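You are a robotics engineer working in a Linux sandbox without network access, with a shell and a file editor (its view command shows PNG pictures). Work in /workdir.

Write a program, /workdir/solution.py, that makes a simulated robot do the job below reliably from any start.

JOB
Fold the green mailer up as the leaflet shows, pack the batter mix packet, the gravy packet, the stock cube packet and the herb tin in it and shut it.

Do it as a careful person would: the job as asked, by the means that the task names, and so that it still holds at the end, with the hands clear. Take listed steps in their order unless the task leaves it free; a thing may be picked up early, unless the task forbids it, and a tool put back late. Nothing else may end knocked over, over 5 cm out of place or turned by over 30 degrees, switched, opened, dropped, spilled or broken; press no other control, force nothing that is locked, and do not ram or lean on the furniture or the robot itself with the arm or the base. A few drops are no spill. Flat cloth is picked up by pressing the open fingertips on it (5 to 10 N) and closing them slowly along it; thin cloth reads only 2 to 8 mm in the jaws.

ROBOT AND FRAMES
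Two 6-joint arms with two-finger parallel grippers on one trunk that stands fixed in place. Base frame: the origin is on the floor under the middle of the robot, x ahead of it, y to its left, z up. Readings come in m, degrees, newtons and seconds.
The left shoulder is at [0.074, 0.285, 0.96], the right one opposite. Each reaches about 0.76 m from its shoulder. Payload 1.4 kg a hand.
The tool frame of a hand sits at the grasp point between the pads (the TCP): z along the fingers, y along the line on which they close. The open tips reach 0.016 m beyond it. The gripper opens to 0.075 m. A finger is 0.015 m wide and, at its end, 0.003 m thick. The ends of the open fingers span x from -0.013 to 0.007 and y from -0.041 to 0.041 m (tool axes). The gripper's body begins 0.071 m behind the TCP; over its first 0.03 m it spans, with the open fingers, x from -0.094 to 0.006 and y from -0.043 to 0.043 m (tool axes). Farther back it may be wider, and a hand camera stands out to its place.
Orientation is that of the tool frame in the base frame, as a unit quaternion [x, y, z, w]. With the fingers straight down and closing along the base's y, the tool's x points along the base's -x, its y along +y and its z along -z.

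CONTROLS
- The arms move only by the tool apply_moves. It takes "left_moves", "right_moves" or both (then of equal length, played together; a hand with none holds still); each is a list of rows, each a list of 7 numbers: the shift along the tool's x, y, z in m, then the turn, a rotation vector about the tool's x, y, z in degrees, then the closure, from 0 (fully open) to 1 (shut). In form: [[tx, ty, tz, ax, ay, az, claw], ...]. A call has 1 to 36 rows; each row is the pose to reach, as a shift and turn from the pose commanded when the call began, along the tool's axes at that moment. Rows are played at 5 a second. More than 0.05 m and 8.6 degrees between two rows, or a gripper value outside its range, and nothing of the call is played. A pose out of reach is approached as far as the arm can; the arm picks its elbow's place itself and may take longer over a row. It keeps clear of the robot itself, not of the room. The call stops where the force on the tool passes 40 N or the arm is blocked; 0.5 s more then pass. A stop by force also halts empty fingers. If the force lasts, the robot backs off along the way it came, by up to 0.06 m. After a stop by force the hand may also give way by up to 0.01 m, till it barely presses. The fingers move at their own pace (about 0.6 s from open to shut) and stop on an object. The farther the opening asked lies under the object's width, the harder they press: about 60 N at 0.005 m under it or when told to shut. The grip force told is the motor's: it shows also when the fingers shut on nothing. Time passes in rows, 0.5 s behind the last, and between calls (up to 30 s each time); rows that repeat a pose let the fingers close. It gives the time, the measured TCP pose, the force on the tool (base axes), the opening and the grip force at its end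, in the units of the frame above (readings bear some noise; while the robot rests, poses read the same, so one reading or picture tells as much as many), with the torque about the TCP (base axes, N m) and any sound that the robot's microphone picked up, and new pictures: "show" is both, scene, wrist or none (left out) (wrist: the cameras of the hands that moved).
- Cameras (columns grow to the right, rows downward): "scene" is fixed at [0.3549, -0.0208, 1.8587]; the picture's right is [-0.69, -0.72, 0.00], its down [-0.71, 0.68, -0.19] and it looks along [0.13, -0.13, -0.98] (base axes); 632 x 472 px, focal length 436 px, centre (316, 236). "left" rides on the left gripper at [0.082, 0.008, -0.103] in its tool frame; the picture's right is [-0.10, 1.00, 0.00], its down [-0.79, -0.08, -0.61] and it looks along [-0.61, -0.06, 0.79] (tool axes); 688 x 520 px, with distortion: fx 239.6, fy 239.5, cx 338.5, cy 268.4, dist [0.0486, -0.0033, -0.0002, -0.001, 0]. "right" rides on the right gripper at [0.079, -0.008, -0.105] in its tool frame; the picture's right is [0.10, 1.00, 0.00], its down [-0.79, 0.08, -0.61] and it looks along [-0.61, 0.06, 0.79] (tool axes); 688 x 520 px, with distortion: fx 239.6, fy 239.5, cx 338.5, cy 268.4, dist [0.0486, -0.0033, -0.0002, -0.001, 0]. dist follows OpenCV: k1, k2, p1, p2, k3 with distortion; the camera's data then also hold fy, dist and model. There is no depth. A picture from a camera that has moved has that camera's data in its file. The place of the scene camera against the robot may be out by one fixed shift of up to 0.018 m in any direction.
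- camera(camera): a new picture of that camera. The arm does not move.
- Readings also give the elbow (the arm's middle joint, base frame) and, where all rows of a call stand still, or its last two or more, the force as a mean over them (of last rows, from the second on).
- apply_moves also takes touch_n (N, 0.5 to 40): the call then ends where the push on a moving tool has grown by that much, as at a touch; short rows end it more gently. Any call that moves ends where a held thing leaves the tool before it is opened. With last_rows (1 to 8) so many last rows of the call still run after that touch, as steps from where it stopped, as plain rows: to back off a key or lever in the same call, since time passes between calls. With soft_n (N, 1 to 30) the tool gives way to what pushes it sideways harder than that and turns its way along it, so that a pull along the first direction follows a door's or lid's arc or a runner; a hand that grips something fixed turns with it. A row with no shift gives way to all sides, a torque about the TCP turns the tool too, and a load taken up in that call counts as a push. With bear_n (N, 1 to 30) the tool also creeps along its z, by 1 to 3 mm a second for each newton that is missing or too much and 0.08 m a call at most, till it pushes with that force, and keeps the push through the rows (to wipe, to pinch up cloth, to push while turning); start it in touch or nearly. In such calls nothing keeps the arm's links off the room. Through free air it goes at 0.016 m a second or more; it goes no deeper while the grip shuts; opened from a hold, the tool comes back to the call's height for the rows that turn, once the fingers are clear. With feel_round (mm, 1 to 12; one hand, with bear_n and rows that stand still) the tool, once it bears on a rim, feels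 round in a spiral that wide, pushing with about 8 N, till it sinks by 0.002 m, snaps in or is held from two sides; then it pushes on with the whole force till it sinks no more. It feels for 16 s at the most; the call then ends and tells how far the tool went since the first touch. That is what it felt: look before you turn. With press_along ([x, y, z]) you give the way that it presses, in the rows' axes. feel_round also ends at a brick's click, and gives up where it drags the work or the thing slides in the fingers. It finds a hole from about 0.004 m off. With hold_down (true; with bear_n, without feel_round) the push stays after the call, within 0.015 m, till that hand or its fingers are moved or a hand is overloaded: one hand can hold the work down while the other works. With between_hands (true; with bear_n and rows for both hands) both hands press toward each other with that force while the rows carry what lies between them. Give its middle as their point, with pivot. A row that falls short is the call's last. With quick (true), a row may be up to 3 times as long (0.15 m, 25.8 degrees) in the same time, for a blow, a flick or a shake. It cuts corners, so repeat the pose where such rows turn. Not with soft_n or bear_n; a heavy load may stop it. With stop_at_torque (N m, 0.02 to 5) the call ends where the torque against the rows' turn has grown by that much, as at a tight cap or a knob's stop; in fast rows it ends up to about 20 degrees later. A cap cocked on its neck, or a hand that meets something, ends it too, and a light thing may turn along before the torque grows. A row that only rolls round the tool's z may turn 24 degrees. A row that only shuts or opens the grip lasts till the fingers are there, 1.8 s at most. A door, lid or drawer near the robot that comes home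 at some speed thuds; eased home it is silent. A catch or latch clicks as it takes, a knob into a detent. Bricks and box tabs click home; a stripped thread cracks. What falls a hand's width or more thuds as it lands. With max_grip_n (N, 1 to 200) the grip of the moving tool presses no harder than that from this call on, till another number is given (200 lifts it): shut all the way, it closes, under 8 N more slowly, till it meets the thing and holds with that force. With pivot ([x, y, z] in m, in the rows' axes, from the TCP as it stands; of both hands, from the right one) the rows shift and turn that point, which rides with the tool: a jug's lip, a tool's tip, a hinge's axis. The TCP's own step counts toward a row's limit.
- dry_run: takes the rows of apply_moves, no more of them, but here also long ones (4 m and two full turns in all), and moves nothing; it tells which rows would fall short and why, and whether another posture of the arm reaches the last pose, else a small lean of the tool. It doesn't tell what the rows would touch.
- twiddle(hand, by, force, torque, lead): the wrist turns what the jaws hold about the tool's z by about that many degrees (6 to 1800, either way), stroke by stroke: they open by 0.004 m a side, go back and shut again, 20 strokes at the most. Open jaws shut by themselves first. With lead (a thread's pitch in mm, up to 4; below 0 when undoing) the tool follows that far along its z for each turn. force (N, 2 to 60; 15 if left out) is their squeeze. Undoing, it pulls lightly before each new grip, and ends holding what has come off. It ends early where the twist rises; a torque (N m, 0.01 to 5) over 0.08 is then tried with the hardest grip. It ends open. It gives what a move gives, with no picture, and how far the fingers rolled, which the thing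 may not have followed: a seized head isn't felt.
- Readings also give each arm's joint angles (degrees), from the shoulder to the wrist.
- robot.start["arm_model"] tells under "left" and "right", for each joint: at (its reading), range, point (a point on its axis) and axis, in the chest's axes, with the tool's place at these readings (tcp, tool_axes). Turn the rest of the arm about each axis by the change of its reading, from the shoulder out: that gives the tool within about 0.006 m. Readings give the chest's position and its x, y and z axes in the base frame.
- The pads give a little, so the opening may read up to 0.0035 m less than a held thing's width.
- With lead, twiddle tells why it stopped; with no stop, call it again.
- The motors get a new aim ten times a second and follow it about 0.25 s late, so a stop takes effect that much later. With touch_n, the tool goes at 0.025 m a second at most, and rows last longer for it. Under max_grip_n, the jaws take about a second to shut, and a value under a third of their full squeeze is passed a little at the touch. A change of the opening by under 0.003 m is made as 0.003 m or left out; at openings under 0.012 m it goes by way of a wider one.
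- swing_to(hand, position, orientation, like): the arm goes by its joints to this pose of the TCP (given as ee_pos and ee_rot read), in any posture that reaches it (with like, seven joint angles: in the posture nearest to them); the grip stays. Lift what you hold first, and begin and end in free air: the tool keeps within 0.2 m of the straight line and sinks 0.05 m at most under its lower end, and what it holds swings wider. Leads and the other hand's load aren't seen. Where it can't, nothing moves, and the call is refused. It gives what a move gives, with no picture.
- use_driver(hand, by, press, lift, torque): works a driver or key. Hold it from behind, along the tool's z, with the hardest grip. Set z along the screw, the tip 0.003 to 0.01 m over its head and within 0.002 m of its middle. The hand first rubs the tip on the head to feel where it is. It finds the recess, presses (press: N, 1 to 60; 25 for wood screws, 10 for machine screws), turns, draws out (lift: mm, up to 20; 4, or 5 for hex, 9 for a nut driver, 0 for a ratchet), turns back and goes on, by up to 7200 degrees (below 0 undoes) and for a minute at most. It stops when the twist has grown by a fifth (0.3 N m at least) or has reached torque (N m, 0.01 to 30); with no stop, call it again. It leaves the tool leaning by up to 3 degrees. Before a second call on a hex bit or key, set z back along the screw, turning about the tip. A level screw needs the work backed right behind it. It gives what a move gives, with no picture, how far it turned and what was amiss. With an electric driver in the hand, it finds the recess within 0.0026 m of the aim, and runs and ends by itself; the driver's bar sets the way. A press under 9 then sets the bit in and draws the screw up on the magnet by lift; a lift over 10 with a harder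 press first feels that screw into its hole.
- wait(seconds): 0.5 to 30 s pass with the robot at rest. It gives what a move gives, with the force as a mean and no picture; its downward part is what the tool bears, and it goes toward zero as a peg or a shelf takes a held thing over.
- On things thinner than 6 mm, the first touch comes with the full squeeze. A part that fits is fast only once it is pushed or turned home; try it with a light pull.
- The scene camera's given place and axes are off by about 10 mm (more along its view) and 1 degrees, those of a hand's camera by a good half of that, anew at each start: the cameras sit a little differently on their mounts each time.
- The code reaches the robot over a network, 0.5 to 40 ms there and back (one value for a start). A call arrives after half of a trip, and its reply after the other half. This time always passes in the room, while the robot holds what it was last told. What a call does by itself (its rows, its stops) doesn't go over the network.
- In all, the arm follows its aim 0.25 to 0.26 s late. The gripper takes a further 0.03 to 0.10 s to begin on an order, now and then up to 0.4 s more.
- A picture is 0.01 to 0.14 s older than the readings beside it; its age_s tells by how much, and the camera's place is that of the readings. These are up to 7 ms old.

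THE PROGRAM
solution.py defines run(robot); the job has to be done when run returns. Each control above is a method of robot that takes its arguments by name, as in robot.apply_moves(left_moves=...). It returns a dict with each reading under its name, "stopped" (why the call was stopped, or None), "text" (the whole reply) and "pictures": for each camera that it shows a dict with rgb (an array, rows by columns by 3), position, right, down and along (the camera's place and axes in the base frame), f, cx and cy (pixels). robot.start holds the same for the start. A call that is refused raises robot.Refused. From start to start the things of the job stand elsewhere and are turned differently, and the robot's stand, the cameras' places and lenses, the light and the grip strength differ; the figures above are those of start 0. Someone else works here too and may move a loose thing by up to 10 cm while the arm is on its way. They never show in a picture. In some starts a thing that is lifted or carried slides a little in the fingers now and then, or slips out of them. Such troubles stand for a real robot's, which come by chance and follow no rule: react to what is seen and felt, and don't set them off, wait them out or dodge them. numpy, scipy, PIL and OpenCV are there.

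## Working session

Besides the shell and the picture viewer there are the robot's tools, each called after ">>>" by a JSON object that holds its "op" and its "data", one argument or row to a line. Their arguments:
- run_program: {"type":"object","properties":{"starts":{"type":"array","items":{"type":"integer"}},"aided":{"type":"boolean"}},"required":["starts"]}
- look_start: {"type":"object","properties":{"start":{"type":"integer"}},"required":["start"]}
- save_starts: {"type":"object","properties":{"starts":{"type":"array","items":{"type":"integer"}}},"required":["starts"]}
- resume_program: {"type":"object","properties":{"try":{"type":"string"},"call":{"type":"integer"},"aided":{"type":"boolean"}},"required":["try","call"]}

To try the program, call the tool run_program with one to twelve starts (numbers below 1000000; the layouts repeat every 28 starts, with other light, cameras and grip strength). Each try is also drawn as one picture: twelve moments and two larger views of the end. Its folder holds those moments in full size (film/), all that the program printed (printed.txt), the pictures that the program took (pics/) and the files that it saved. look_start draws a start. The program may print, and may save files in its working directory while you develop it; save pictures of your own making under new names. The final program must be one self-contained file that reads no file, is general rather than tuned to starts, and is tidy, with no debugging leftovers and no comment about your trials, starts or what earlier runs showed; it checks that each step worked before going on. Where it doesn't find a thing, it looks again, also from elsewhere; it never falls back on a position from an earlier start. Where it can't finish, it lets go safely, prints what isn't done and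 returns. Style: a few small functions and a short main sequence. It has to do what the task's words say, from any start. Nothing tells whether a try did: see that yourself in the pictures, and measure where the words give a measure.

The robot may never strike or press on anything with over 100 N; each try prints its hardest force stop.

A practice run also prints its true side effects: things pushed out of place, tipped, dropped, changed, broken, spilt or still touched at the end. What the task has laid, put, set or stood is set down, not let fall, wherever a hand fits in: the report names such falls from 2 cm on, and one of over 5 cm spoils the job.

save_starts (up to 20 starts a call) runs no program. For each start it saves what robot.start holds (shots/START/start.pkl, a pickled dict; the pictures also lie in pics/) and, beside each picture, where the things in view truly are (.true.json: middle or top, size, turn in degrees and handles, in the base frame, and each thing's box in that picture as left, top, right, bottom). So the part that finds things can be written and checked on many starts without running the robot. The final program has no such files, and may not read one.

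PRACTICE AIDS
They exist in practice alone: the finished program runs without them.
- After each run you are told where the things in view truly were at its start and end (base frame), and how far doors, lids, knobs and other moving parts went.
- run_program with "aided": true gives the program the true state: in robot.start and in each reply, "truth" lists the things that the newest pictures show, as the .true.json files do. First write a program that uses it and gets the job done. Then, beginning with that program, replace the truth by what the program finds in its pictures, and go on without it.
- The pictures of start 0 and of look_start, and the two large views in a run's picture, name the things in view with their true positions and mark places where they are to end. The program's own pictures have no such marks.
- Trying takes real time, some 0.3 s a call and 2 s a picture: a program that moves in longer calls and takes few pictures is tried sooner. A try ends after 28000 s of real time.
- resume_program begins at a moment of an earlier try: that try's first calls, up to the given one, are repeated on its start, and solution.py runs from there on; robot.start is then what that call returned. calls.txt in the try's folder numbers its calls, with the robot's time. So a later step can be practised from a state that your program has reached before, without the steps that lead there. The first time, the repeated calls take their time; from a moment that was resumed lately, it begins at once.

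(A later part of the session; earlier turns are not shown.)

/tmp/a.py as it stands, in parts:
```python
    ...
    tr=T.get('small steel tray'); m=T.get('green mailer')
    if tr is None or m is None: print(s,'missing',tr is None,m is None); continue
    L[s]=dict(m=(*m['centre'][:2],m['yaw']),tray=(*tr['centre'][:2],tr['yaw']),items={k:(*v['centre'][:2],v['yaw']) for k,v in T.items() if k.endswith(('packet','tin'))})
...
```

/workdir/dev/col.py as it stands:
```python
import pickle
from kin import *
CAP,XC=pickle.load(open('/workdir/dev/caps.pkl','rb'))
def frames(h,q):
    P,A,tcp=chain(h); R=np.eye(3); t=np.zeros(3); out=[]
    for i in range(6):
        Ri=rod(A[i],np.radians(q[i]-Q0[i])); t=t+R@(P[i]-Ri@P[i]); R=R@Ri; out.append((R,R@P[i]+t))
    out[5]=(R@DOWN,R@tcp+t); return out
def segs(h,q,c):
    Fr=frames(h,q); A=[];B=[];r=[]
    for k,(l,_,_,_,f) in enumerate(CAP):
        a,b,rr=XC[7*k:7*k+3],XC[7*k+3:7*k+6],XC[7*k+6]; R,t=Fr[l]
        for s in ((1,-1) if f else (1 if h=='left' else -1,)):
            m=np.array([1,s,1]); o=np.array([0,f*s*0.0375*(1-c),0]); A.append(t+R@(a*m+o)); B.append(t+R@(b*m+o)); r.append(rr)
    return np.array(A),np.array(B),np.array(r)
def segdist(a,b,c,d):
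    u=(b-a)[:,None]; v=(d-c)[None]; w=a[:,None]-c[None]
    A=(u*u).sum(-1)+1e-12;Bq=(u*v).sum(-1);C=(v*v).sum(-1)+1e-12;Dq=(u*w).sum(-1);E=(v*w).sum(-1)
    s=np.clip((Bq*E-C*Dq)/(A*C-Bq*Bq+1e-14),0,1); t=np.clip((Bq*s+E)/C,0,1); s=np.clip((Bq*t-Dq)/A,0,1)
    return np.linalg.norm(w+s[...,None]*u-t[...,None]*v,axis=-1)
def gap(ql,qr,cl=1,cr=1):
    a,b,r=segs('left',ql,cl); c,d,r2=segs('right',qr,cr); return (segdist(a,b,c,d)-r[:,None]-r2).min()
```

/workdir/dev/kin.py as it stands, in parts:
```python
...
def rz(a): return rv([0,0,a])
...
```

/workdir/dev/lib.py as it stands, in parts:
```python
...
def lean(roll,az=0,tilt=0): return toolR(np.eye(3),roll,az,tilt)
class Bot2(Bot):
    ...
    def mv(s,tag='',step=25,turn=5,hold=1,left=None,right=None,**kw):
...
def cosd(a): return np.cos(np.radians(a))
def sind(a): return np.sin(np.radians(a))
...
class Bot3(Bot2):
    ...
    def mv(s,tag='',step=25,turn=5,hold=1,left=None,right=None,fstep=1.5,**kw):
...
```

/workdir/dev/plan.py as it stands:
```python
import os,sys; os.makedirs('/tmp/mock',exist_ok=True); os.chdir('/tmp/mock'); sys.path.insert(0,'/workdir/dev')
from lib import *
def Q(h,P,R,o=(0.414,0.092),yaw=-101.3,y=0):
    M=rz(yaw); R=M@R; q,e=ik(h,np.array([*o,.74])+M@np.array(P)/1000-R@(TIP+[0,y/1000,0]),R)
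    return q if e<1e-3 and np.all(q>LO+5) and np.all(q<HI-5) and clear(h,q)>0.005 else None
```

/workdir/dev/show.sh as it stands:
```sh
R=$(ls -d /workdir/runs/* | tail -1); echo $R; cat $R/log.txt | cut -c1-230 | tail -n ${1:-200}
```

```bash
cd /workdir; python3 - <<'E'
import re
s=open('/tmp/a.py').read()
s=s.replace("    if tr is None or m is None","""    its=np.array([v['centre'][:2] for k,v in T.items() if k.endswith(('packet','tin'))])
    if tr is None and len(its)==4:
        c=its.mean(0); d=np.linalg.svd(its-c)[2][0]; tr=dict(centre=[*c.round(2).tolist(),0],yaw=round(float(np.degrees(np.arctan2(d[1],d[0])))-90))
    if tr is None or m is None""")
open('/tmp/a.py','w').write(s)
E
python3 /tmp/a.py
```

```text
0 (0.436, 0.118, -87.0) (0.48, -0.32, 44) leftmost [ 0.43 -0.16] 0.10 0.09 0.05 0.10 0.11 0.06
1 (0.416, 0.127, -109.0) (0.5, -0.22, -100) leftmost [ 0.37 -0.12] 0.14 0.14 0.10 0.14 0.14 0.10
2 (0.401, 0.178, -127.0) (0.53, -0.29, 23) leftmost [ 0.54 -0.12] 0.09 0.09 0.09 0.11 0.11 0.11
3 (0.414, 0.246, -85.0) (0.42, -0.19, -223) leftmost [ 0.47 -0.03] 0.19 0.21 0.21 0.23 0.23 0.18
4 (0.298, 0.075, -42.0) (0.5, -0.35, -138) leftmost [ 0.46 -0.19] 0.05 0.06 0.05 0.07 0.06 0.01
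5 (0.449, 0.132, -125.0) (0.453, -0.263, -21.0) leftmost [ 0.44 -0.1 ] 0.15 0.16 0.14 0.16 0.17 0.12
6 (0.395, 0.168, -118.0) (0.363, -0.265, 39.0) leftmost [ 0.33 -0.1 ] 0.15 0.11 0.09 0.15 0.10 0.04
7 (0.451, 0.272, -142.0) (0.55, -0.17, 88) leftmost [ 0.4  -0.09] 0.17 0.17 0.15 0.17 0.18 0.15
8 (0.302, 0.13, -79.0) (0.55, -0.32, -129) leftmost [ 0.48 -0.17] 0.03 0.06 0.07 0.08 0.08 0.06
9 (0.304, 0.133, -74.0) (0.327, -0.219, 98.0) leftmost [ 0.47 -0.12] 0.13 0.13 0.12 0.14 0.14 0.09
10 (0.368, 0.188, -89.0) (0.57, -0.09, -68) leftmost [0.68 0.04] 0.19 0.19 0.20 0.21 0.21 0.21
11 (0.302, 0.125, -92.0) (0.43, -0.32, 20) leftmost [ 0.45 -0.15] 0.10 0.09 0.08 0.11 0.11 0.06
12 (0.46, 0.295, -121.0) (0.5, -0.08, -72) leftmost [0.62 0.04] 0.24 0.23 0.23 0.25 0.24 0.25
13 (0.454, 0.107, -37.0) (0.62, -0.34, -89) leftmost [ 0.77 -0.26] -0.08 -0.03 -0.02 -0.01 -0.01 -0.02
14 (0.293, 0.234, -116.0) (0.48, -0.25, -172) leftmost [ 0.53 -0.09] 0.16 0.16 0.14 0.16 0.16 0.15
15 (0.352, 0.235, -93.0) (0.339, -0.238, 51.0) leftmost [ 0.27 -0.09] 0.16 0.10 0.06 0.12 0.07 0.03
16 (0.331, 0.18, -143.0) (0.52, -0.26, -89) leftmost [ 0.67 -0.18] 0.08 0.08 0.06 0.08 0.08 0.06
17 (0.301, 0.131, -76.0) (0.49, -0.21, -270) leftmost [ 0.64 -0.13] 0.13 0.13 0.11 0.13 0.13 0.11
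18 (0.372, 0.208, -85.0) (0.46, -0.13, -269) leftmost [ 0.61 -0.05] 0.21 0.21 0.19 0.21 0.21 0.19
19 (0.291, 0.134, -63.0) (0.371, -0.243, 87.0) leftmost [ 0.23 -0.16] 0.10 0.10 0.07 0.10 0.10 0.07
20 (0.34, 0.195, -93.0) (0.236, -0.229, -5.0) leftmost [ 0.17 -0.07] 0.18 0.13 0.10 0.13 0.11 0.06
21 (0.414, 0.092, -101.0) (0.469, -0.331, -36.0) leftmost [ 0.5  -0.17] -0.00 0.06 0.06 0.06 0.08 0.07
22 (0.424, 0.2, -27.0) (0.55, -0.27, -166) leftmost [ 0.59 -0.11] 0.07 0.11 0.11 0.12 0.12 0.12
23 (0.483, 0.165, -150.0) (0.57, -0.37, 4) leftmost [ 0.63 -0.22] -0.05 0.01 0.01 -0.04 0.02 0.02
24 (0.407, 0.207, -109.0) (0.45, -0.27, -167) leftmost [ 0.49 -0.11] 0.14 0.14 0.13 0.15 0.15 0.12
25 (0.461, 0.276, -84.0) (0.49, -0.18, -102) leftmost [ 0.36 -0.08] 0.19 0.19 0.14 0.18 0.18 0.14
26 (0.388, 0.104, -56.0) (0.441, -0.314, -76.0) leftmost [ 0.57 -0.2 ] 0.02 0.02 0.01 0.03 0.03 0.02
27 (0.372, 0.143, -79.0) (0.287, -0.286, -20.0) leftmost [ 0.27 -0.12] 0.13 0.11 0.06 0.12 0.08 0.04
```

```bash
cd /workdir; cat > solution.py <<'E'
import sys; sys.path.insert(0,'/workdir/dev')
from lib import *
def run(robot):
    b=Bot3(robot,'/workdir/runs/031_start21/st/105.pkl'); h='left'
    def arc(a,r=45): return (-180-r*cosd(a),0,3+r*sind(a))
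    b.mv(left=[((-215,0,90),None,None),((-150,0,90),lean(90,180,15),None),(arc(125),None,None)])
    def test(top):
        b.mv(f'fold{top}',step=8,left=[(arc(a),None,None) for a in range(120,top-1,-10)],hold=2)
        b.mv('back',step=8,left=[(arc(a),None,None) for a in range(top,121,10)],hold=2)
    test(70); test(50); test(30); test(10)
    b.mv(left=((-100,0,100),lean(90),None))
    b.mv('rel',right=((60,0,60),None,None,(0,0,0)))
    b.mv(left=((-80,-30,20),None,None)); b.mv(step=5,left=((-80,-30,3),None,None)); b.mv('press',left=(None,None,None,(0,0,-5)))
    b.mv('drag',step=5,left=((-130,-30,3),None,None),hold=2)
    b.mv('press',right=((60,0,3),None,None,(0,0,-5)),step=8)
    for a in (5,10,15,20):
        T=lambda P:rz(a)@np.array(P)
        b.mv('turn',step=5,left=(T((-130,-30,3)),rz(a)@lean(90),None),right=(T((60,0,3)),rz(a)@lean(100,210,35),None),hold=2)
    b.mv('drag',step=5,left=(b.aim['left'][0]+[-60,-30,0],None,None),right=(b.aim['right'][0]+[-60,-30,0],None,None),hold=2)
    b.mv('up',step=15,left=(b.aim['left'][0]+[0,0,60],None,None,(0,0,0)),right=(b.aim['right'][0]+[0,0,60],None,None,(0,0,0)),hold=2)
E
```

```text
(no output)
```

>>> {"op": "resume_program", "data": {
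  "try": "031_start21",
  "call": 105,
  "aided": true
}}

```text
start 21: the program ran to its end; ended at 346 s after 22 calls; force stops 0; side effects: none; picture: runs/032_start21/film.png
truly, at the start (base frame, m): green mailer middle [0.414, 0.092, 0.741], turned -101.0 degrees; batter mix packet middle [0.533, -0.244, 0.755], turned -33.0 degrees; green mailer inside top [0.418, 0.091, 0.743], turned -101.0 degrees; gravy packet middle [0.489, -0.304, 0.754], turned -38.0 degrees; stock cube packet middle [0.445, -0.363, 0.753], turned -34.0 degrees; herb tin middle [0.401, -0.423, 0.754], turned -39.0 degrees; green mailer right front ear middle [0.291, -0.021, 0.741], turned to -0.0 degrees (shut 90.0, open 0.0); green mailer front wall middle [0.317, 0.112, 0.741], turned to 0.0 degrees (shut 90.0, open 0.0); green mailer right outer wall middle [0.386, -0.046, 0.741], turned to 0.0 degrees (shut 90.0, open 0.0); green mailer right wall top middle [0.378, -0.081, 0.741], turned to 0.0 degrees (shut 90.0, open 0.0); green mailer right inner wall middle [0.371, -0.116, 0.741], turned to 0.0 degrees (shut 90.0, open 0.0); green mailer right back ear middle [0.483, -0.06, 0.741], turned to 0.0 degrees (shut 90.0, open 0.0); small steel tray middle [0.469, -0.331, 0.746], turned -36.0 degrees; green mailer left front ear middle [0.345, 0.243, 0.741], turned to -0.0 degrees (shut 90.0, open 0.0); green mailer back wall middle [0.511, 0.072, 0.741], turned to -0.0 degrees (shut 90.0, open 0.0); green mailer left outer wall middle [0.442, 0.23, 0.741], turned to 0.0 degrees (shut 90.0, open 0.0)
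truly, at the end (base frame, m): green mailer middle [0.395, 0.143, 0.741], turned -98.0 degrees; batter mix packet middle [0.533, -0.244, 0.755], turned -33.0 degrees; green mailer inside top [0.399, 0.142, 0.743], turned -98.0 degrees; gravy packet middle [0.489, -0.304, 0.754], turned -38.0 degrees; stock cube packet middle [0.445, -0.363, 0.753], turned -34.0 degrees; herb tin middle [0.401, -0.423, 0.754], turned -39.0 degrees; green mailer left front ear middle [0.318, 0.291, 0.742], turned to 0.0 degrees (shut 90.0, open 0.0); green mailer right outer wall middle [0.375, 0.003, 0.742], turned to 0.0 degrees (shut 90.0, open 0.0); green mailer left outer wall middle [0.416, 0.283, 0.742], turned to 0.0 degrees (shut 90.0, open 0.0); green mailer right wall top middle [0.37, -0.032, 0.742], turned to 0.0 degrees (shut 90.0, open 0.0); green mailer left wall top middle [0.421, 0.318, 0.742], turned to 6.2 degrees (shut 90.0, open 0.0); green mailer right back ear middle [0.473, -0.004, 0.742], turned to 0.0 degrees (shut 90.0, open 0.0); green mailer left inner wall middle [0.425, 0.345, 0.764], turned to 35.5 degrees (shut 90.0, open 0.0); green mailer right front ear middle [0.279, 0.024, 0.742], turned to 0.0 degrees (shut 90.0, open 0.0); green mailer front wall middle [0.298, 0.157, 0.742], turned to 0.0 degrees (shut 90.0, open 0.0); green mailer back wall middle [0.494, 0.129, 0.741], turned to -0.0 degrees (shut 90.0, open 0.0)
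truly, parts that move: green mailer right front ear turns from 90 (shut) to 0 (open) degrees: -0 at the start, -0 to -0 on the way, 0 at the end; green mailer front wall turns from 90 (shut) to 0 (open) degrees: 0 at the start, 0 to 0 on the way, 0 at the end; green mailer right outer wall turns from 90 (shut) to 0 (open) degrees: 0 at the start, 0 to 0 on the way, 0 at the end; green mailer right wall top turns from 90 (shut) to 0 (open) degrees: 0 at the start, 0 to 0 on the way, 0 at the end; green mailer right inner wall turns from 90 (shut) to 0 (open) degrees: 0 at the start, 0 to 0 on the way, -0 at the end; green mailer right back ear turns from 90 (shut) to 0 (open) degrees: 0 at the start, 0 to 0 on the way, 0 at the end; green mailer left front ear turns from 90 (shut) to 0 (open) degrees: -0 at the start, -0 to -0 on the way, 0 at the end; green mailer back wall turns from 90 (shut) to 0 (open) degrees: -0 at the start, -0 to -0 on the way, -0 at the end
```

```bash
cd /workdir; dev/show.sh | cut -c1-190
```

```text
/workdir/runs/032_start21
#106  | l(-154 -1.5 38.2) e(0 -2 -2) r(-1 0 -1) F(0 0 1) g0 | M(0 0 1 y0 t0) LT=9.7 LI=81.2  
#107 fold70 | l(-195 -1.0 43.2) e(0 -1 -2) r(0 0 0) F(1 2 -1) g0 | M(0 0 1 y0 t0) LT=6.5 LI=59.4  
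#108 back | l(-157 -3.0 40.0) e(1 -3 -2) r(-1 0 0) F(-1 -3 0) g0 | M(0 0 1 y0 t0) LT=6.5 LI=63.2  
#109 fold50 | l(-208 1.0 39.4) e(1 1 2) r(0 0 0) F(1 0 1) g0 | M(0 0 1 y0 t0) LT=4.5 LI=45.2  
#110 back | l(-158 -2.4 41.8) e(-1 -2 0) r(0 0 0) F(-1 -3 1) g0 | M(0 0 1 y0 t0) LT=5.9 LI=63.2  
#111 fold30 | l(-218 0.8 27.5) e(1 1 2) r(0 0 0) F(1 1 1) g0 | M(0 0 1 y0 t0) LT=2.1 LI=27.9  
#112 back | l(-158 -4.3 41.2) e(-1 -4 -1) r(-1 0 0) F(-1 -2 0) g0 | M(0 0 1 y0 t0) LT=5.8 LI=55.2  
#113 fold10 | l(-224 -0.2 12.7) e(0 0 2) r(0 0 0) F(0 0 1) g0 | M(0 0 1 y0 t0) LT=1.7 LI=8  
#114 back | l(-160 -3.2 40.3) e(-2 -3 -2) r(-1 0 0) F(-1 -3 0) g0 | M(0 0 1 y0 t0) LT=5.8 LI=34.5  
#115  | l(-101 -5.2 96.9) e(-1 -5 -3) r(0 0 0) F(0 1 -2) g0 | M(0 0 1 y0 t0) LT=5.8 LI=34.5  
#116 rel | r(64 -1.0 52.4) e(4 -1 -8) r(0 -1 0) F(1 0 -1) g0 | M(5 -0 2 y0 t0) LT=5.8 LI=34.7  
#117  | l(-79 -31.8 16.7) e(1 -2 -3) r(-1 0 0) F(-1 0 0) g0 | M(5 -0 2 y0 t0) LT=5.8 LI=34.7  
#118  | l(-79 -31.6 5.8) e(1 -2 3) r(0 0 0) F(0 0 3) g0 | M(5 -0 1 y0 t0) LT=5.8 LI=34.7  
#119 press | l(-79 -31.5 5.6) e(1 -2 3) r(0 0 0) F(-1 0 10) g0 | M(5 -0 1 y0 t0) LT=5.9 LI=34.7  
#120 drag | l(-113 -26.0 5.4) e(17 4 2) r(1 -4 0) F(1 1 4) g0 | M(-17 -1 1 y-2 t0) LT=5.9 LI=34.9  
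#121 press | r(68 -5.0 2.1) e(8 -5 -1) r(-1 -1 0) F(3 -1 9) g0 | M(-17 -1 1 y-2 t0) LT=6 LI=34.9  
#122 turn | l(-114 -26.7 5.9) e(13 14 3) r(3 -3 0) F(2 3 5) g0 | r(69 -4.9 2.5) e(9 -10 0) r(-3 -2 -1) F(1 -3 7) g0 | M(-17 -1 1 y-2 t0) LT=6 LI=34.9  
#123 turn | l(-115 -28.1 6.2) e(8 24 3) r(5 -2 0) F(0 4 5) g0 | r(69 -4.5 2.4) e(10 -15 -1) r(-5 -2 -1) F(3 -5 7) g0 | M(-17 -1 1 y-2 t0) LT=6 LI=34.9  
#124 turn | l(-114 -32.7 6.6) e(4 30 4) r(6 -1 0) F(0 5 4) g0 | r(68 -1.4 2.9) e(10 -17 0) r(-5 -2 0) F(4 -4 5) g0 | M(-18 -2 1 y-1 t0) LT=6 LI=35  
#125 turn | l(-113 -40.5 6.6) e(-1 32 4) r(6 0 0) F(-1 4 5) g0 | r(63 11.8 3.1) e(7 -9 0) r(-2 -2 0) F(2 -2 8) g0 | M(-20 -1 1 y0 t0) LT=6 LI=35  
   IK! right [48. 16.  3.] 0.0013 [30. 89. 16. 79. 55. 11.]
   IK! right [44. 14.  3.] 0.0017 [31. 89. 16. 79. 55. 11.]
   IK! right [39. 12.  3.] 0.0022 [31. 89. 16. 78. 55. 12.]
   IK! right [35. 10.  3.] 0.0028 [32. 89. 16. 78. 55. 13.]
   IK! right [31.  8.  3.] 0.0033 [32. 89. 16. 77. 55. 14.]
   IK! right [26.  6.  3.] 0.004 [33. 87. 18. 76. 55. 14.]
   IK! right [22.  3.  3.] 0.005 [33. 86. 21. 74. 55. 15.]
   IK! right [18.  1.  3.] 0.0061 [34. 85. 23. 73. 55. 15.]
   IK! right [14. -1.  3.] 0.0073 [34. 85. 24. 72. 55. 16.]
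   IK! right [ 9. -3.  3.] 0.0087 [35. 84. 25. 71. 55. 17.]
   IK! right [ 5. -5.  3.] 0.01 [35. 84. 26. 70. 55. 17.]
   IK! right [ 1. -7.  3.] 0.0111 [36. 84. 26. 69. 55. 18.]
   IK! right [-4. -9.  3.] 0.0121 [36. 84. 26. 69. 55. 18.]
   IK! right [-4. -9.  3.] 0.0121 [36. 84. 26. 69. 55. 18.]
   IK! right [-4. -9.  3.] 0.0121 [36. 84. 26. 69. 55. 18.]
#126 drag | l(-164 -80.6 6.4) e(8 22 3) r(4 -2 0) F(2 4 6) g0 | r(19 -12.4 5.2) e(23 -3 2) r(1 -2 -1) F(2 3 7) g0 | M(-57 -27 1 y3 t0) LT=6.2 LI=35.5  
   IK! right [-4. -9. 18.] 0.0122 [36. 82. 26. 71. 55. 18.]
   IK! right [-4. -9. 33.] 0.0127 [36. 80. 26. 72. 55. 18.]
   IK! right [-4. -9. 48.] 0.0135 [36. 79. 26. 74. 55. 18.]
   IK! right [-4. -9. 63.] 0.0138 [36. 77. 26. 75. 55. 19.]
   IK! right [-4. -9. 63.] 0.0138 [36. 77. 26. 75. 55. 19.]
   IK! right [-4. -9. 63.] 0.0138 [36. 77. 26. 75. 55. 19.]
#127 up | l(-168 -106.7 62.1) e(4 -4 -1) r(0 -1 0) F(0 -1 0) g0 | r(9 -21.3 58.5) e(13 -12 -5) r(0 0 0) F(-2 1 -2) g0 | M(-59 -28 1 y3 t0) LT=6.2 LI=35.5  
```

```bash
cd /workdir; cat > /tmp/a.py <<'E'
import sys; sys.path.insert(0,'/workdir/dev')
import pickle
L=pickle.load(open('/workdir/dev/layouts.pkl','rb'))
from plan import *
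def maxrot(h,o,yaw,A,az):
    best=(-1,)
    for roll in (az+90,az-90):
      for xl in (0,20,-20):
        R0=lean(roll)@ry(xl); u=np.array([cosd(az),sind(az),0]); sy=-np.sign((R0@[0,1,0])@u)*37.5; m=-1
        for t in range(0,61,5):
            R=rv(np.cross([0,0,-1],u)*t)@R0
            if Q(h,(*A,3),R,o,yaw,sy) is None: break
            m=t
        best=max(best,(m,-abs(xl),roll%360))
    return best
for s,l in L.items():
    x,y,yaw=l['m']
    print(s,l['m'],'F',max(maxrot('left',(x,y),yaw,(X,-60),270) for X in(-60,60)),'L',maxrot('left',(x,y),yaw,(-172,0),180),'R',maxrot('left',(x,y),yaw,(172,0),0),flush=True)
E
time python3 /tmp/a.py
```

```text
0 (0.436, 0.118, -87.0) F (45, -20, 180) L (60, 0, 90) R (60, -20, 90)
1 (0.416, 0.127, -109.0) F (40, -20, 180) L (60, 0, 90) R (60, 0, 90)
2 (0.401, 0.178, -127.0) F (50, -20, 0) L (60, 0, 90) R (60, 0, 90)
3 (0.414, 0.246, -85.0) F (45, -20, 180) L (60, 0, 90) R (60, 0, 90)
4 (0.298, 0.075, -42.0) F (60, 0, 0) L (-1, 0, 270) R (-1, 0, 270)
5 (0.449, 0.132, -125.0) F (35, -20, 180) L (60, -20, 90) R (60, 0, 90)
6 (0.395, 0.168, -118.0) F (45, -20, 0) L (60, 0, 90) R (60, 0, 90)
7 (0.451, 0.272, -142.0) F (55, -20, 180) L (60, -20, 270) R (60, -20, 90)
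8 (0.302, 0.13, -79.0) F (-1, 0, 180) L (60, -20, 90) R (60, 0, 90)
9 (0.304, 0.133, -74.0) F (50, 0, 0) L (60, -20, 90) R (60, 0, 270)
10 (0.368, 0.188, -89.0) F (55, -20, 180) L (60, 0, 90) R (60, 0, 90)
11 (0.302, 0.125, -92.0) F (-1, 0, 180) L (60, 0, 90) R (60, 0, 90)
12 (0.46, 0.295, -121.0) F (45, -20, 180) L (60, -20, 90) R (60, 0, 90)
13 (0.454, 0.107, -37.0) F (60, 0, 0) L (50, -20, 270) R (-1, 0, 270)
14 (0.293, 0.234, -116.0) F (50, -20, 180) L (60, 0, 90) R (-1, 0, 270)
15 (0.352, 0.235, -93.0) F (55, -20, 180) L (60, 0, 90) R (60, 0, 90)
16 (0.331, 0.18, -143.0) F (55, -20, 180) L (60, 0, 90) R (-1, 0, 270)
17 (0.301, 0.131, -76.0) F (35, -20, 0) L (60, -20, 90) R (60, 0, 270)
18 (0.372, 0.208, -85.0) F (55, -20, 180) L (60, 0, 90) R (60, 0, 90)
19 (0.291, 0.134, -63.0) F (35, -20, 0) L (-1, 0, 270) R (60, 0, 270)
20 (0.34, 0.195, -93.0) F (55, -20, 180) L (60, 0, 90) R (60, 0, 90)
21 (0.414, 0.092, -101.0) F (40, -20, 180) L (60, 0, 90) R (60, -20, 90)
22 (0.424, 0.2, -27.0) F (60, 0, 0) L (55, 0, 90) R (-1, 0, 270)
23 (0.483, 0.165, -150.0) F (45, -20, 180) L (-1, 0, 270) R (60, -20, 90)
24 (0.407, 0.207, -109.0) F (45, -20, 0) L (60, 0, 90) R (60, 0, 90)
25 (0.461, 0.276, -84.0) F (40, -20, 180) L (60, 0, 90) R (60, 0, 90)
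26 (0.388, 0.104, -56.0) F (60, -20, 0) L (55, 0, 90) R (-1, 0, 270)
27 (0.372, 0.143, -79.0) F (60, -20, 180) L (60, 0, 90) R (60, 0, 90)
real	0m9.996s
user	0m9.831s
sys	0m0.106s
```

```bash
cd /workdir; ls; ls dev runs view | head -150; cat solution.py; cat dev/lib.py
```

```text
dev
pics
runs
shots
solution.py
start0
view
dev:
__pycache__
best.pkl
cam.py
capfit.py
caps.pkl
col.py
dry.pkl
errfit.py
fit0.py
jl.py
kin.py
layouts.pkl
lib.py
mock.py
mont.py
plan.py
poses.pkl
refine.py
show.sh

runs:
003_start10
004_start10
005_start10
006_start10
007_start21
008_start21
009_start21
010_start21
011_start21
012_start21
013_start21
014_start21
015_start21
016_start21
017_start21
018_start21
019_start21
020_start21
021_start21
022_start21
023_start21
024_start21
025_start21
026_start21
027_start21
028_start21
029_start21
030_start21
031_start21
032_start21

view:
a.png
all.png
all0.png
all12.png
all24.png
b.png
lay.png
leaf.png
m.png
import sys; sys.path.insert(0,'/workdir/dev')
from lib import *
def run(robot):
    b=Bot3(robot,'/workdir/runs/031_start21/st/105.pkl'); h='left'
    def arc(a,r=45): return (-180-r*cosd(a),0,3+r*sind(a))
    b.mv(left=[((-215,0,90),None,None),((-150,0,90),lean(90,180,15),None),(arc(125),None,None)])
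    def test(top):
        b.mv(f'fold{top}',step=8,left=[(arc(a),None,None) for a in range(120,top-1,-10)],hold=2)
        b.mv('back',step=8,left=[(arc(a),None,None) for a in range(top,121,10)],hold=2)
    test(70); test(50); test(30); test(10)
    b.mv(left=((-100,0,100),lean(90),None))
    b.mv('rel',right=((60,0,60),None,None,(0,0,0)))
    b.mv(left=((-80,-30,20),None,None)); b.mv(step=5,left=((-80,-30,3),None,None)); b.mv('press',left=(None,None,None,(0,0,-5)))
    b.mv('drag',step=5,left=((-130,-30,3),None,None),hold=2)
    b.mv('press',right=((60,0,3),None,None,(0,0,-5)),step=8)
    for a in (5,10,15,20):
        T=lambda P:rz(a)@np.array(P)
        b.mv('turn',step=5,left=(T((-130,-30,3)),rz(a)@lean(90),None),right=(T((60,0,3)),rz(a)@lean(100,210,35),None),hold=2)
    b.mv('drag',step=5,left=(b.aim['left'][0]+[-60,-30,0],None,None),right=(b.aim['right'][0]+[-60,-30,0],None,None),hold=2)
    b.mv('up',step=15,left=(b.aim['left'][0]+[0,0,60],None,None,(0,0,0)),right=(b.aim['right'][0]+[0,0,60],None,None,(0,0,0)),hold=2)
import numpy as np, pickle, os
from PIL import Image
from kin import *
from col import gap
SHORT={'front wall':'F','back wall':'B','lid':'Lid','tuck flap':'Tuck','left lid wing':'LW','right lid wing':'RW',
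 'left front ear':'LFe','right front ear':'RFe','left back ear':'LBe','right back ear':'RBe','left outer wall':'LO','right outer wall':'RO',
 'left wall top':'LT','right wall top':'RT','left inner wall':'LI','right inner wall':'RI'}
LOG=open('log.txt','a')
def log(*a): print(*a,file=LOG,flush=True)
class Bot:
    def __init__(s,robot,state=None):
        s.robot=robot; s.r=robot.start; s.n=0
        s.cmd={h:s.pose(h) for h in('left','right')}
        s.claw={h:1-min(1,s.r[h+'_finger_gap']/0.075) for h in('left','right')}
        s.truth={}; s.upd(robot.start)
        if state: s.cmd,s.claw=pickle.load(open(state,'rb'))
    def upd(s,r):
        if 'clock' in r: s.r=r
        s.now={t['name'].replace('green mailer ',''):t for t in r.get('truth',[])}
        s.truth.update(s.now)
    def resync(s):
        for h in s.cmd: s.cmd[h]=s.pose(h)
    def count(s):
        s.n+=1; os.makedirs('st',exist_ok=True); pickle.dump((s.cmd,s.claw),open(f'st/{s.n}.pkl','wb'))
    def pose(s,h): return np.array(s.r[h+'_ee_pos']),Rot.from_quat(s.r[h+'_ee_rot']).as_matrix()
    def angles(s): return ' '.join(f"{v}={s.now[k]['now']:g}" for k,v in SHORT.items() if k in s.now and abs(s.now[k]['now'])>0.15)
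    def frame(s):
        m=s.truth['green mailer']; return np.array([m['centre'][0],m['centre'][1],0.74]),rz(m['yaw'])
    def report(s,tag,hands):
        o,M=s.frame() if 'green mailer' in s.truth else (np.zeros(3),np.eye(3))
        t=f"#{s.n} {tag} t={s.r['clock']:.0f}"
        for h in hands:
            p,R=s.pose(h); e=M.T@(p-s.cmd[h][0])*1000
            t+=f" | {h[0]} m{np.round(M.T@(p-o)*1000).astype(int).tolist()} e{np.round(e).astype(int).tolist()} F{np.round(M.T@s.r[h+'_contact_force']).astype(int).tolist()} g{s.r[h+'_finger_gap']*1000:.0f}"
        m=s.truth.get('green mailer')
        if m: t+=f" | M{m['centre']} {m['yaw']:.0f} {m['tilt']}"
        log(t,'|',s.angles(),('STOP '+str(s.r['stopped'])) if s.r['stopped'] else '',[f'{k}:{v}' for k,v in s.r.items() if 'sound' in k or 'heard' in k] or '')
    def play(s,paths,tag='',**kw):
        "paths: hand -> list of (p,R,claw), all equally long"
        n=len(next(iter(paths.values()))); show=kw.pop('show',None)
        for a in range(0,n,36):
            args={}
            for h,P in paths.items():
                p0,R0=s.cmd[h]
                args[h+'_moves']=[[*map(float,R0.T@(p-p0)),*map(float,Rot.from_matrix(R0.T@R).as_rotvec(degrees=True)),float(c)] for p,R,c in P[a:a+36]]
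            if show and a+36>=n: args['show']=show
            r=s.robot.apply_moves(**args,**kw); s.upd(r)
            for h,P in paths.items():
                p,R,c=P[a:a+36][-1]; s.cmd[h]=(p,R); s.claw[h]=c
            short=[f'{k[:5]}: {v}' for k,v in r.items() if 'out of reach' in k]
            if short: log('   SHORT!',short)
            if r['stopped'] or short: s.resync()
            g=gap(q6(r,'left'),q6(r,'right'),s.claw['left'],s.claw['right'])
            if g<0.012: log('   GAP!',round(g*1000))
            s.count(); s.report(tag,paths)
            if r['stopped']: break
        return r
    def go(s,tag='',step=0.03,turn=7,hold=0,left=None,right=None,**kw):
        "left/right: list of waypoints (p,R,claw), None keeps; lists equally long"
        W={h:w if isinstance(w,list) else [w] for h,w in(('left',left),('right',right)) if w is not None}
        cur={h:(*s.cmd[h],s.claw[h]) for h in W}; paths={h:[] for h in W}
        for i in range(max(len(w) for w in W.values())):
            tg={h:tuple(c if v is None else v for v,c in zip(w[min(i,len(w)-1)],cur[h])) for h,w in W.items()}
            d={h:Rot.from_matrix(cur[h][1].T@tg[h][1]).as_rotvec(degrees=True) for h in W}
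            n=int(np.ceil(max([1]+[max(np.linalg.norm(np.array(tg[h][0])-cur[h][0])/step,np.linalg.norm(d[h])/turn) for h in W])-1e-6))
            for h in W:
                for k in range(1,n+1):
                    f=k/n; paths[h].append((cur[h][0]+f*(np.array(tg[h][0])-cur[h][0]),cur[h][1]@rv(f*d[h]),cur[h][2]+f*(tg[h][2]-cur[h][2])))
                cur[h]=paths[h][-1]
        for h in W: paths[h]+=[paths[h][-1]]*hold
        return s.play(paths,tag,**kw)
    def swing(s,h,p,R,tag='swing',**kw):
        r=s.robot.swing_to(hand=h,position=list(map(float,p)),orientation=list(map(float,Rot.from_matrix(R).as_quat())),**kw); s.upd(r)
        s.cmd[h]=(np.array(p,float),R); s.count(); s.report(tag,[h]); return r
    def wait(s,t,tag='wait'):
        r=s.robot.wait(seconds=t); s.upd(r); s.count(); s.report(tag,['left','right']); return r
    def pic(s,c,name=None):
        r=s.robot.camera(camera=c); s.upd(r); s.count(); p=r['pictures'][c]
        log(f'#{s.n} pic {c} {name or ""} |',s.angles())
        if name: pickle.dump((p,s.r,s.now),open(name+'.pkl','wb')); Image.fromarray(p['rgb']).save(name+'.png')
        return p
def toolR(M,roll,az,tilt):
    "roll: heading of the hypotenuse side (deg, mailer frame, 90=+Y); lean: tip points toward az by tilt"
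    return M@rv(np.cross([0,0,-1],[np.cos(np.radians(az)),np.sin(np.radians(az)),0])*tilt)@rz(roll)@DOWN
def tip(P,R,y=0): return P-R@np.array([-0.003,y,0.016])
def clear(h,q):
    p,R,ps,ax=fk(h,q,True)
    S=[(ps[3],.045),(ps[4],.04),(ps[5],.04),(p+R@[-.044,0,-.12],.04),(p+R@[-.044,0,-.085],.06),(p+R@[.082,0,-.105],.02)]
    return min(np.linalg.norm(np.maximum(0,np.maximum(np.array([-.07,-.43,.84])-c,c-np.array([.17,.43,.89]))))-r for c,r in S)
def fric(h,q): return np.array([.35,.5+.09*abs(grav(h,q)[1]),.6,.7,.65,.6])
CAL21={'left':(np.array([0.72,-5.33,3.98,-4.49,0.81,-0.48]),np.array([0,.25,.05,.07,.94,.24])),
       'right':(np.array([-0.48,2.11,-2.56,2.8,0.49,-1.44]),np.array([0,-.04,.02,.66,-.18,.02]))}
TIP=np.array([-0.003,0,0.016])
def lean(roll,az=0,tilt=0): return toolR(np.eye(3),roll,az,tilt)
class Bot2(Bot):
    "works in the mailer frame, in mm, with the fingertip's true place"
    def __init__(s,robot,state=None,cal=CAL21):
        Bot.__init__(s,robot); s.cal=cal; s.o,s.M=s.frame()
        s.q={h:q6(s.r,h) for h in cal}; s.dir={h:np.zeros(6) for h in cal}; s.aim={h:s.tipm(h) for h in cal}; s.ff=1
        if state:
            s.cmd,s.claw,s.q,s.dir,s.aim,s.o,s.M=pickle.load(open(state,'rb')); s.n=int(os.path.basename(state)[:-4])
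    def count(s):
        s.n+=1; os.makedirs('st',exist_ok=True); pickle.dump((s.cmd,s.claw,s.q,s.dir,s.aim,s.o,s.M),open(f'st/{s.n}.pkl','wb'))
        pickle.dump({k:v for k,v in s.r.items() if k!='pictures'},open(f'st/r{s.n}.pkl','wb'))
    def resync(s):
        for h in s.cmd: s.cmd[h]=s.pose(h); s.q[h]=q6(s.r,h); s.dir[h]=np.zeros(6); s.aim[h]=s.tipm(h)
    def dq(s,h,q): return s.cal[h][0]+s.cal[h][1]*grav(h,q)
    def tipm(s,h):
        q=ik(h,*s.pose(h),q6(s.r,h))[0]; p,R=fk(h,q+s.dq(h,q)); return s.M.T@(p+R@TIP-s.o)*1000,s.M.T@R
    def solve(s,h,P,R,q):
        R=s.M@R; qt,e=ik(h,s.o+s.M@np.array(P)/1000-R@TIP,R,None if q is None else q+s.dq(h,q))
        q=qt-s.cal[h][0]; q=qt-s.dq(h,q)
        if e>1e-3 or np.any(q<LO+1) or np.any(q>HI-1): log('   IK!',h,np.round(P),round(e,4),q.round())
        c=clear(h,qt)
        if c<0.01: log('   PLATFORM!',h,np.round(P),round(c,3))
        return q
    def report(s,tag,hands):
        t=f"#{s.n} {tag}"
        for h in hands:
            P,R=s.tipm(h); e=P-s.aim[h][0]; er=Rot.from_matrix(R@s.aim[h][1].T).as_rotvec(degrees=True)
            f=lambda v:' '.join(str(int(round(x))) for x in v)
            t+=f" | {h[0]}({f(P)}) e({f(e)}) r({f(er)}) F({f(s.M.T@s.r[h+'_contact_force'])}) g{s.r[h+'_finger_gap']*1000:.0f}"
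        m=s.now.get('green mailer')
        if m:
            d=s.M.T@(np.array(m['centre'])-s.o)*1000; y=m['yaw']-np.degrees(np.arctan2(s.M[1,0],s.M[0,0]))
            t+=f" | M({d[0]:.0f} {d[1]:.0f} {d[2]:.0f} y{y:.0f} t{m['tilt']})"
        log(t,s.angles(),('STOP '+str(s.r['stopped'])) if s.r['stopped'] else '',[f'{k}:{v}' for k,v in s.r.items() if 'sound' in k or 'heard' in k] or '')
    def mv(s,tag='',step=25,turn=5,hold=1,left=None,right=None,**kw):
        W={h:w if isinstance(w,list) else [w] for h,w in(('left',left),('right',right)) if w is not None}
        cur={h:(*s.aim[h],s.claw[h]) for h in W}; paths={h:[] for h in W}
        for i in range(max(len(w) for w in W.values())):
            tg={h:tuple(c if v is None else v for v,c in zip(w[min(i,len(w)-1)],cur[h])) for h,w in W.items()}
            d={h:Rot.from_matrix(cur[h][1].T@tg[h][1]).as_rotvec(degrees=True) for h in W}
            n=int(np.ceil(max([1]+[max(np.linalg.norm(np.array(tg[h][0])-cur[h][0])/step,np.linalg.norm(d[h])/turn) for h in W])-1e-6))
            for h in W:
                for k in range(1,n+1):
                    f=k/n; paths[h].append((cur[h][0]+f*(np.array(tg[h][0])-cur[h][0]),cur[h][1]@rv(f*d[h]),cur[h][2]+f*(tg[h][2]-cur[h][2])))
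                cur[h]=paths[h][-1]
        rows={}
        for h in W:
            rows[h]=[]
            for P,R,c in paths[h]+[paths[h][-1]]*hold:
                q=s.solve(h,P,R,s.q[h]); s.dir[h]=np.clip(s.dir[h]+np.clip((q-s.q[h])/0.3,-1,1),-1,1); s.q[h]=q
                g=np.abs(grav(h,q)); fr=fric(h,q)
                rows[h].append((*fk(h,np.clip(q+s.ff*fr*s.dir[h],LO,HI)),c))
            s.aim[h]=cur[h][:2]
        return s.play(rows,tag,**kw)
    def settle(s,*hands,n=3,tol=1.0):
        for it in range(n):
            rows={}
            for h in hands:
                if np.linalg.norm(s.tipm(h)[0]-s.aim[h][0])<tol: continue
                q=ik(h,*s.pose(h),q6(s.r,h))[0]; qc=ik(h,*s.cmd[h],q)[0]; e=s.q[h]-q; fr=fric(h,q)
                new=np.where(np.sign(e)*(qc-q)>0.6*fr,qc+e,s.q[h]+0.9*fr*np.sign(e)); new=np.where(abs(e)<0.12,qc,new)
                s.dir[h]=np.where(abs(e)<0.12,s.dir[h],np.sign(e)); rows[h]=[(*fk(h,new),s.claw[h])]
            if not rows: break
            s.play(rows,'settle')
    def force(s,h): return s.M.T@np.array(s.r.get(h+'_mean force',s.r[h+'_contact_force']))
    def land(s,h,f=3,dz=1.5,zmin=-25):
        while s.force(h)[2]<f and s.aim[h][0][2]>zmin:
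            s.mv('land',hold=2,**{h:(s.aim[h][0]-[0,0,dz],None,None)})
    def jump(s,h,P,R,tag='jump'):
        q=s.solve(h,P,R,None); s.q[h]=q; s.dir[h]=np.zeros(6); s.aim[h]=(np.array(P,float),R)
        return s.swing(h,*fk(h,q),tag,like=list(map(float,np.insert(q,2,0))))
def cosd(a): return np.cos(np.radians(a))
def sind(a): return np.sin(np.radians(a))
KP=np.array([80,80,80,10,10,10.])
class Bot3(Bot2):
    "adds a working point on the tool (pt) and a force fed forward there (F), both per hand"
    def __init__(s,robot,state=None,cal=CAL21):
        s.pt={h:TIP.copy() for h in cal}; s.F={h:np.zeros(3) for h in cal}
        Bot2.__init__(s,robot,None,cal)
        if state:
            s.__dict__.update(pickle.load(open(state,'rb')))
    def count(s):
        s.n+=1; os.makedirs('st',exist_ok=True)
        pickle.dump({k:getattr(s,k) for k in 'cmd claw q dir aim o M n pt F'.split()},open(f'st/{s.n}.pkl','wb'))
        pickle.dump({k:v for k,v in s.r.items() if k!='pictures'},open(f'st/r{s.n}.pkl','wb'))
    def use(s,h,y=0,x=-3,z=16):
        new=np.array([x,y,z])/1000; P,R=s.aim[h]; s.aim[h]=(P+R@(new-s.pt[h])*1000,R); s.pt[h]=new
    def tipm(s,h):
        q=ik(h,*s.pose(h),q6(s.r,h))[0]; p,R=fk(h,q+s.dq(h,q)); return s.M.T@(p+R@s.pt[h]-s.o)*1000,s.M.T@R
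    def solve(s,h,P,R,q):
        R=s.M@R; qt,e=ik(h,s.o+s.M@np.array(P)/1000-R@s.pt[h],R,None if q is None else q+s.dq(h,q))
        q=qt-s.cal[h][0]; q=qt-s.dq(h,q)
        if e>1e-3 or np.any(q<LO+1) or np.any(q>HI-1): log('   IK!',h,np.round(P),round(e,4),q.round())
        c=clear(h,qt)
        if c<0.01: log('   PLATFORM!',h,np.round(P),round(c,3))
        return q
    def dforce(s,h,q,F):
        p,R,ps,ax=fk(h,q,True); return np.degrees(np.cross(ax,p+R@s.pt[h]-ps)@(s.M@F)/KP)
    def mv(s,tag='',step=25,turn=5,hold=1,left=None,right=None,fstep=1.5,**kw):
        "waypoints (P,R,claw[,F])"
        W={h:w if isinstance(w,list) else [w] for h,w in(('left',left),('right',right)) if w is not None}
        cur={h:(*s.aim[h],s.claw[h],s.F[h]) for h in W}; paths={h:[] for h in W}
        for i in range(max(len(w) for w in W.values())):
            tg={h:tuple(c if v is None else np.array(v,float) for v,c in zip((*w[min(i,len(w)-1)],None),cur[h])) for h,w in W.items()}
            d={h:Rot.from_matrix(cur[h][1].T@tg[h][1]).as_rotvec(degrees=True) for h in W}
            n=int(np.ceil(max([1]+[max(np.linalg.norm(tg[h][0]-cur[h][0])/step,np.linalg.norm(d[h])/turn,np.linalg.norm(tg[h][3]-cur[h][3])/fstep) for h in W])-1e-6))
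            for h in W:
                c,t=cur[h],tg[h]
                for k in range(1,n+1):
                    f=k/n; paths[h].append((c[0]+f*(t[0]-c[0]),c[1]@rv(f*d[h]),c[2]+f*(t[2]-c[2]),c[3]+f*(t[3]-c[3])))
                cur[h]=paths[h][-1]
        rows={}
        for h in W:
            rows[h]=[]
            for P,R,c,F in paths[h]+[paths[h][-1]]*hold:
                q=s.solve(h,P,R,s.q[h]); s.dir[h]=np.clip(s.dir[h]+np.clip((q-s.q[h])/0.3,-1,1),-1,1); s.q[h]=q
                rows[h].append((*fk(h,np.clip(q+s.ff*fric(h,q)*s.dir[h]+s.dforce(h,q,F),LO,HI)),c))
            s.aim[h]=cur[h][:2]; s.F[h]=cur[h][3]
        return s.play(rows,tag,**kw)
    def report(s,tag,hands):
        t=f"#{s.n} {tag}"
        for h in hands:
            P,R=s.tipm(h); e=P-s.aim[h][0]; er=Rot.from_matrix(R@s.aim[h][1].T).as_rotvec(degrees=True)
            f=lambda v:' '.join(str(int(round(x))) for x in v)
            t+=f" | {h[0]}({P[0]:.0f} {P[1]:.1f} {P[2]:.1f}) e({f(e)}) r({f(er)}) F({f(s.M.T@s.r[h+'_contact_force'])}) g{s.r[h+'_finger_gap']*1000:.0f}"
        m=s.now.get('green mailer')
        if m:
            d=s.M.T@(np.array(m['centre'])-s.o)*1000; y=m['yaw']-np.degrees(np.arctan2(s.M[1,0],s.M[0,0]))
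            t+=f" | M({d[0]:.0f} {d[1]:.0f} {d[2]:.0f} y{y:.0f} t{m['tilt']})"
        log(t,s.angles(),('STOP '+str(s.r['stopped'])) if s.r['stopped'] else '',[f'{k}:{v}' for k,v in s.r.items() if 'sound' in k or 'heard' in k] or '')
```

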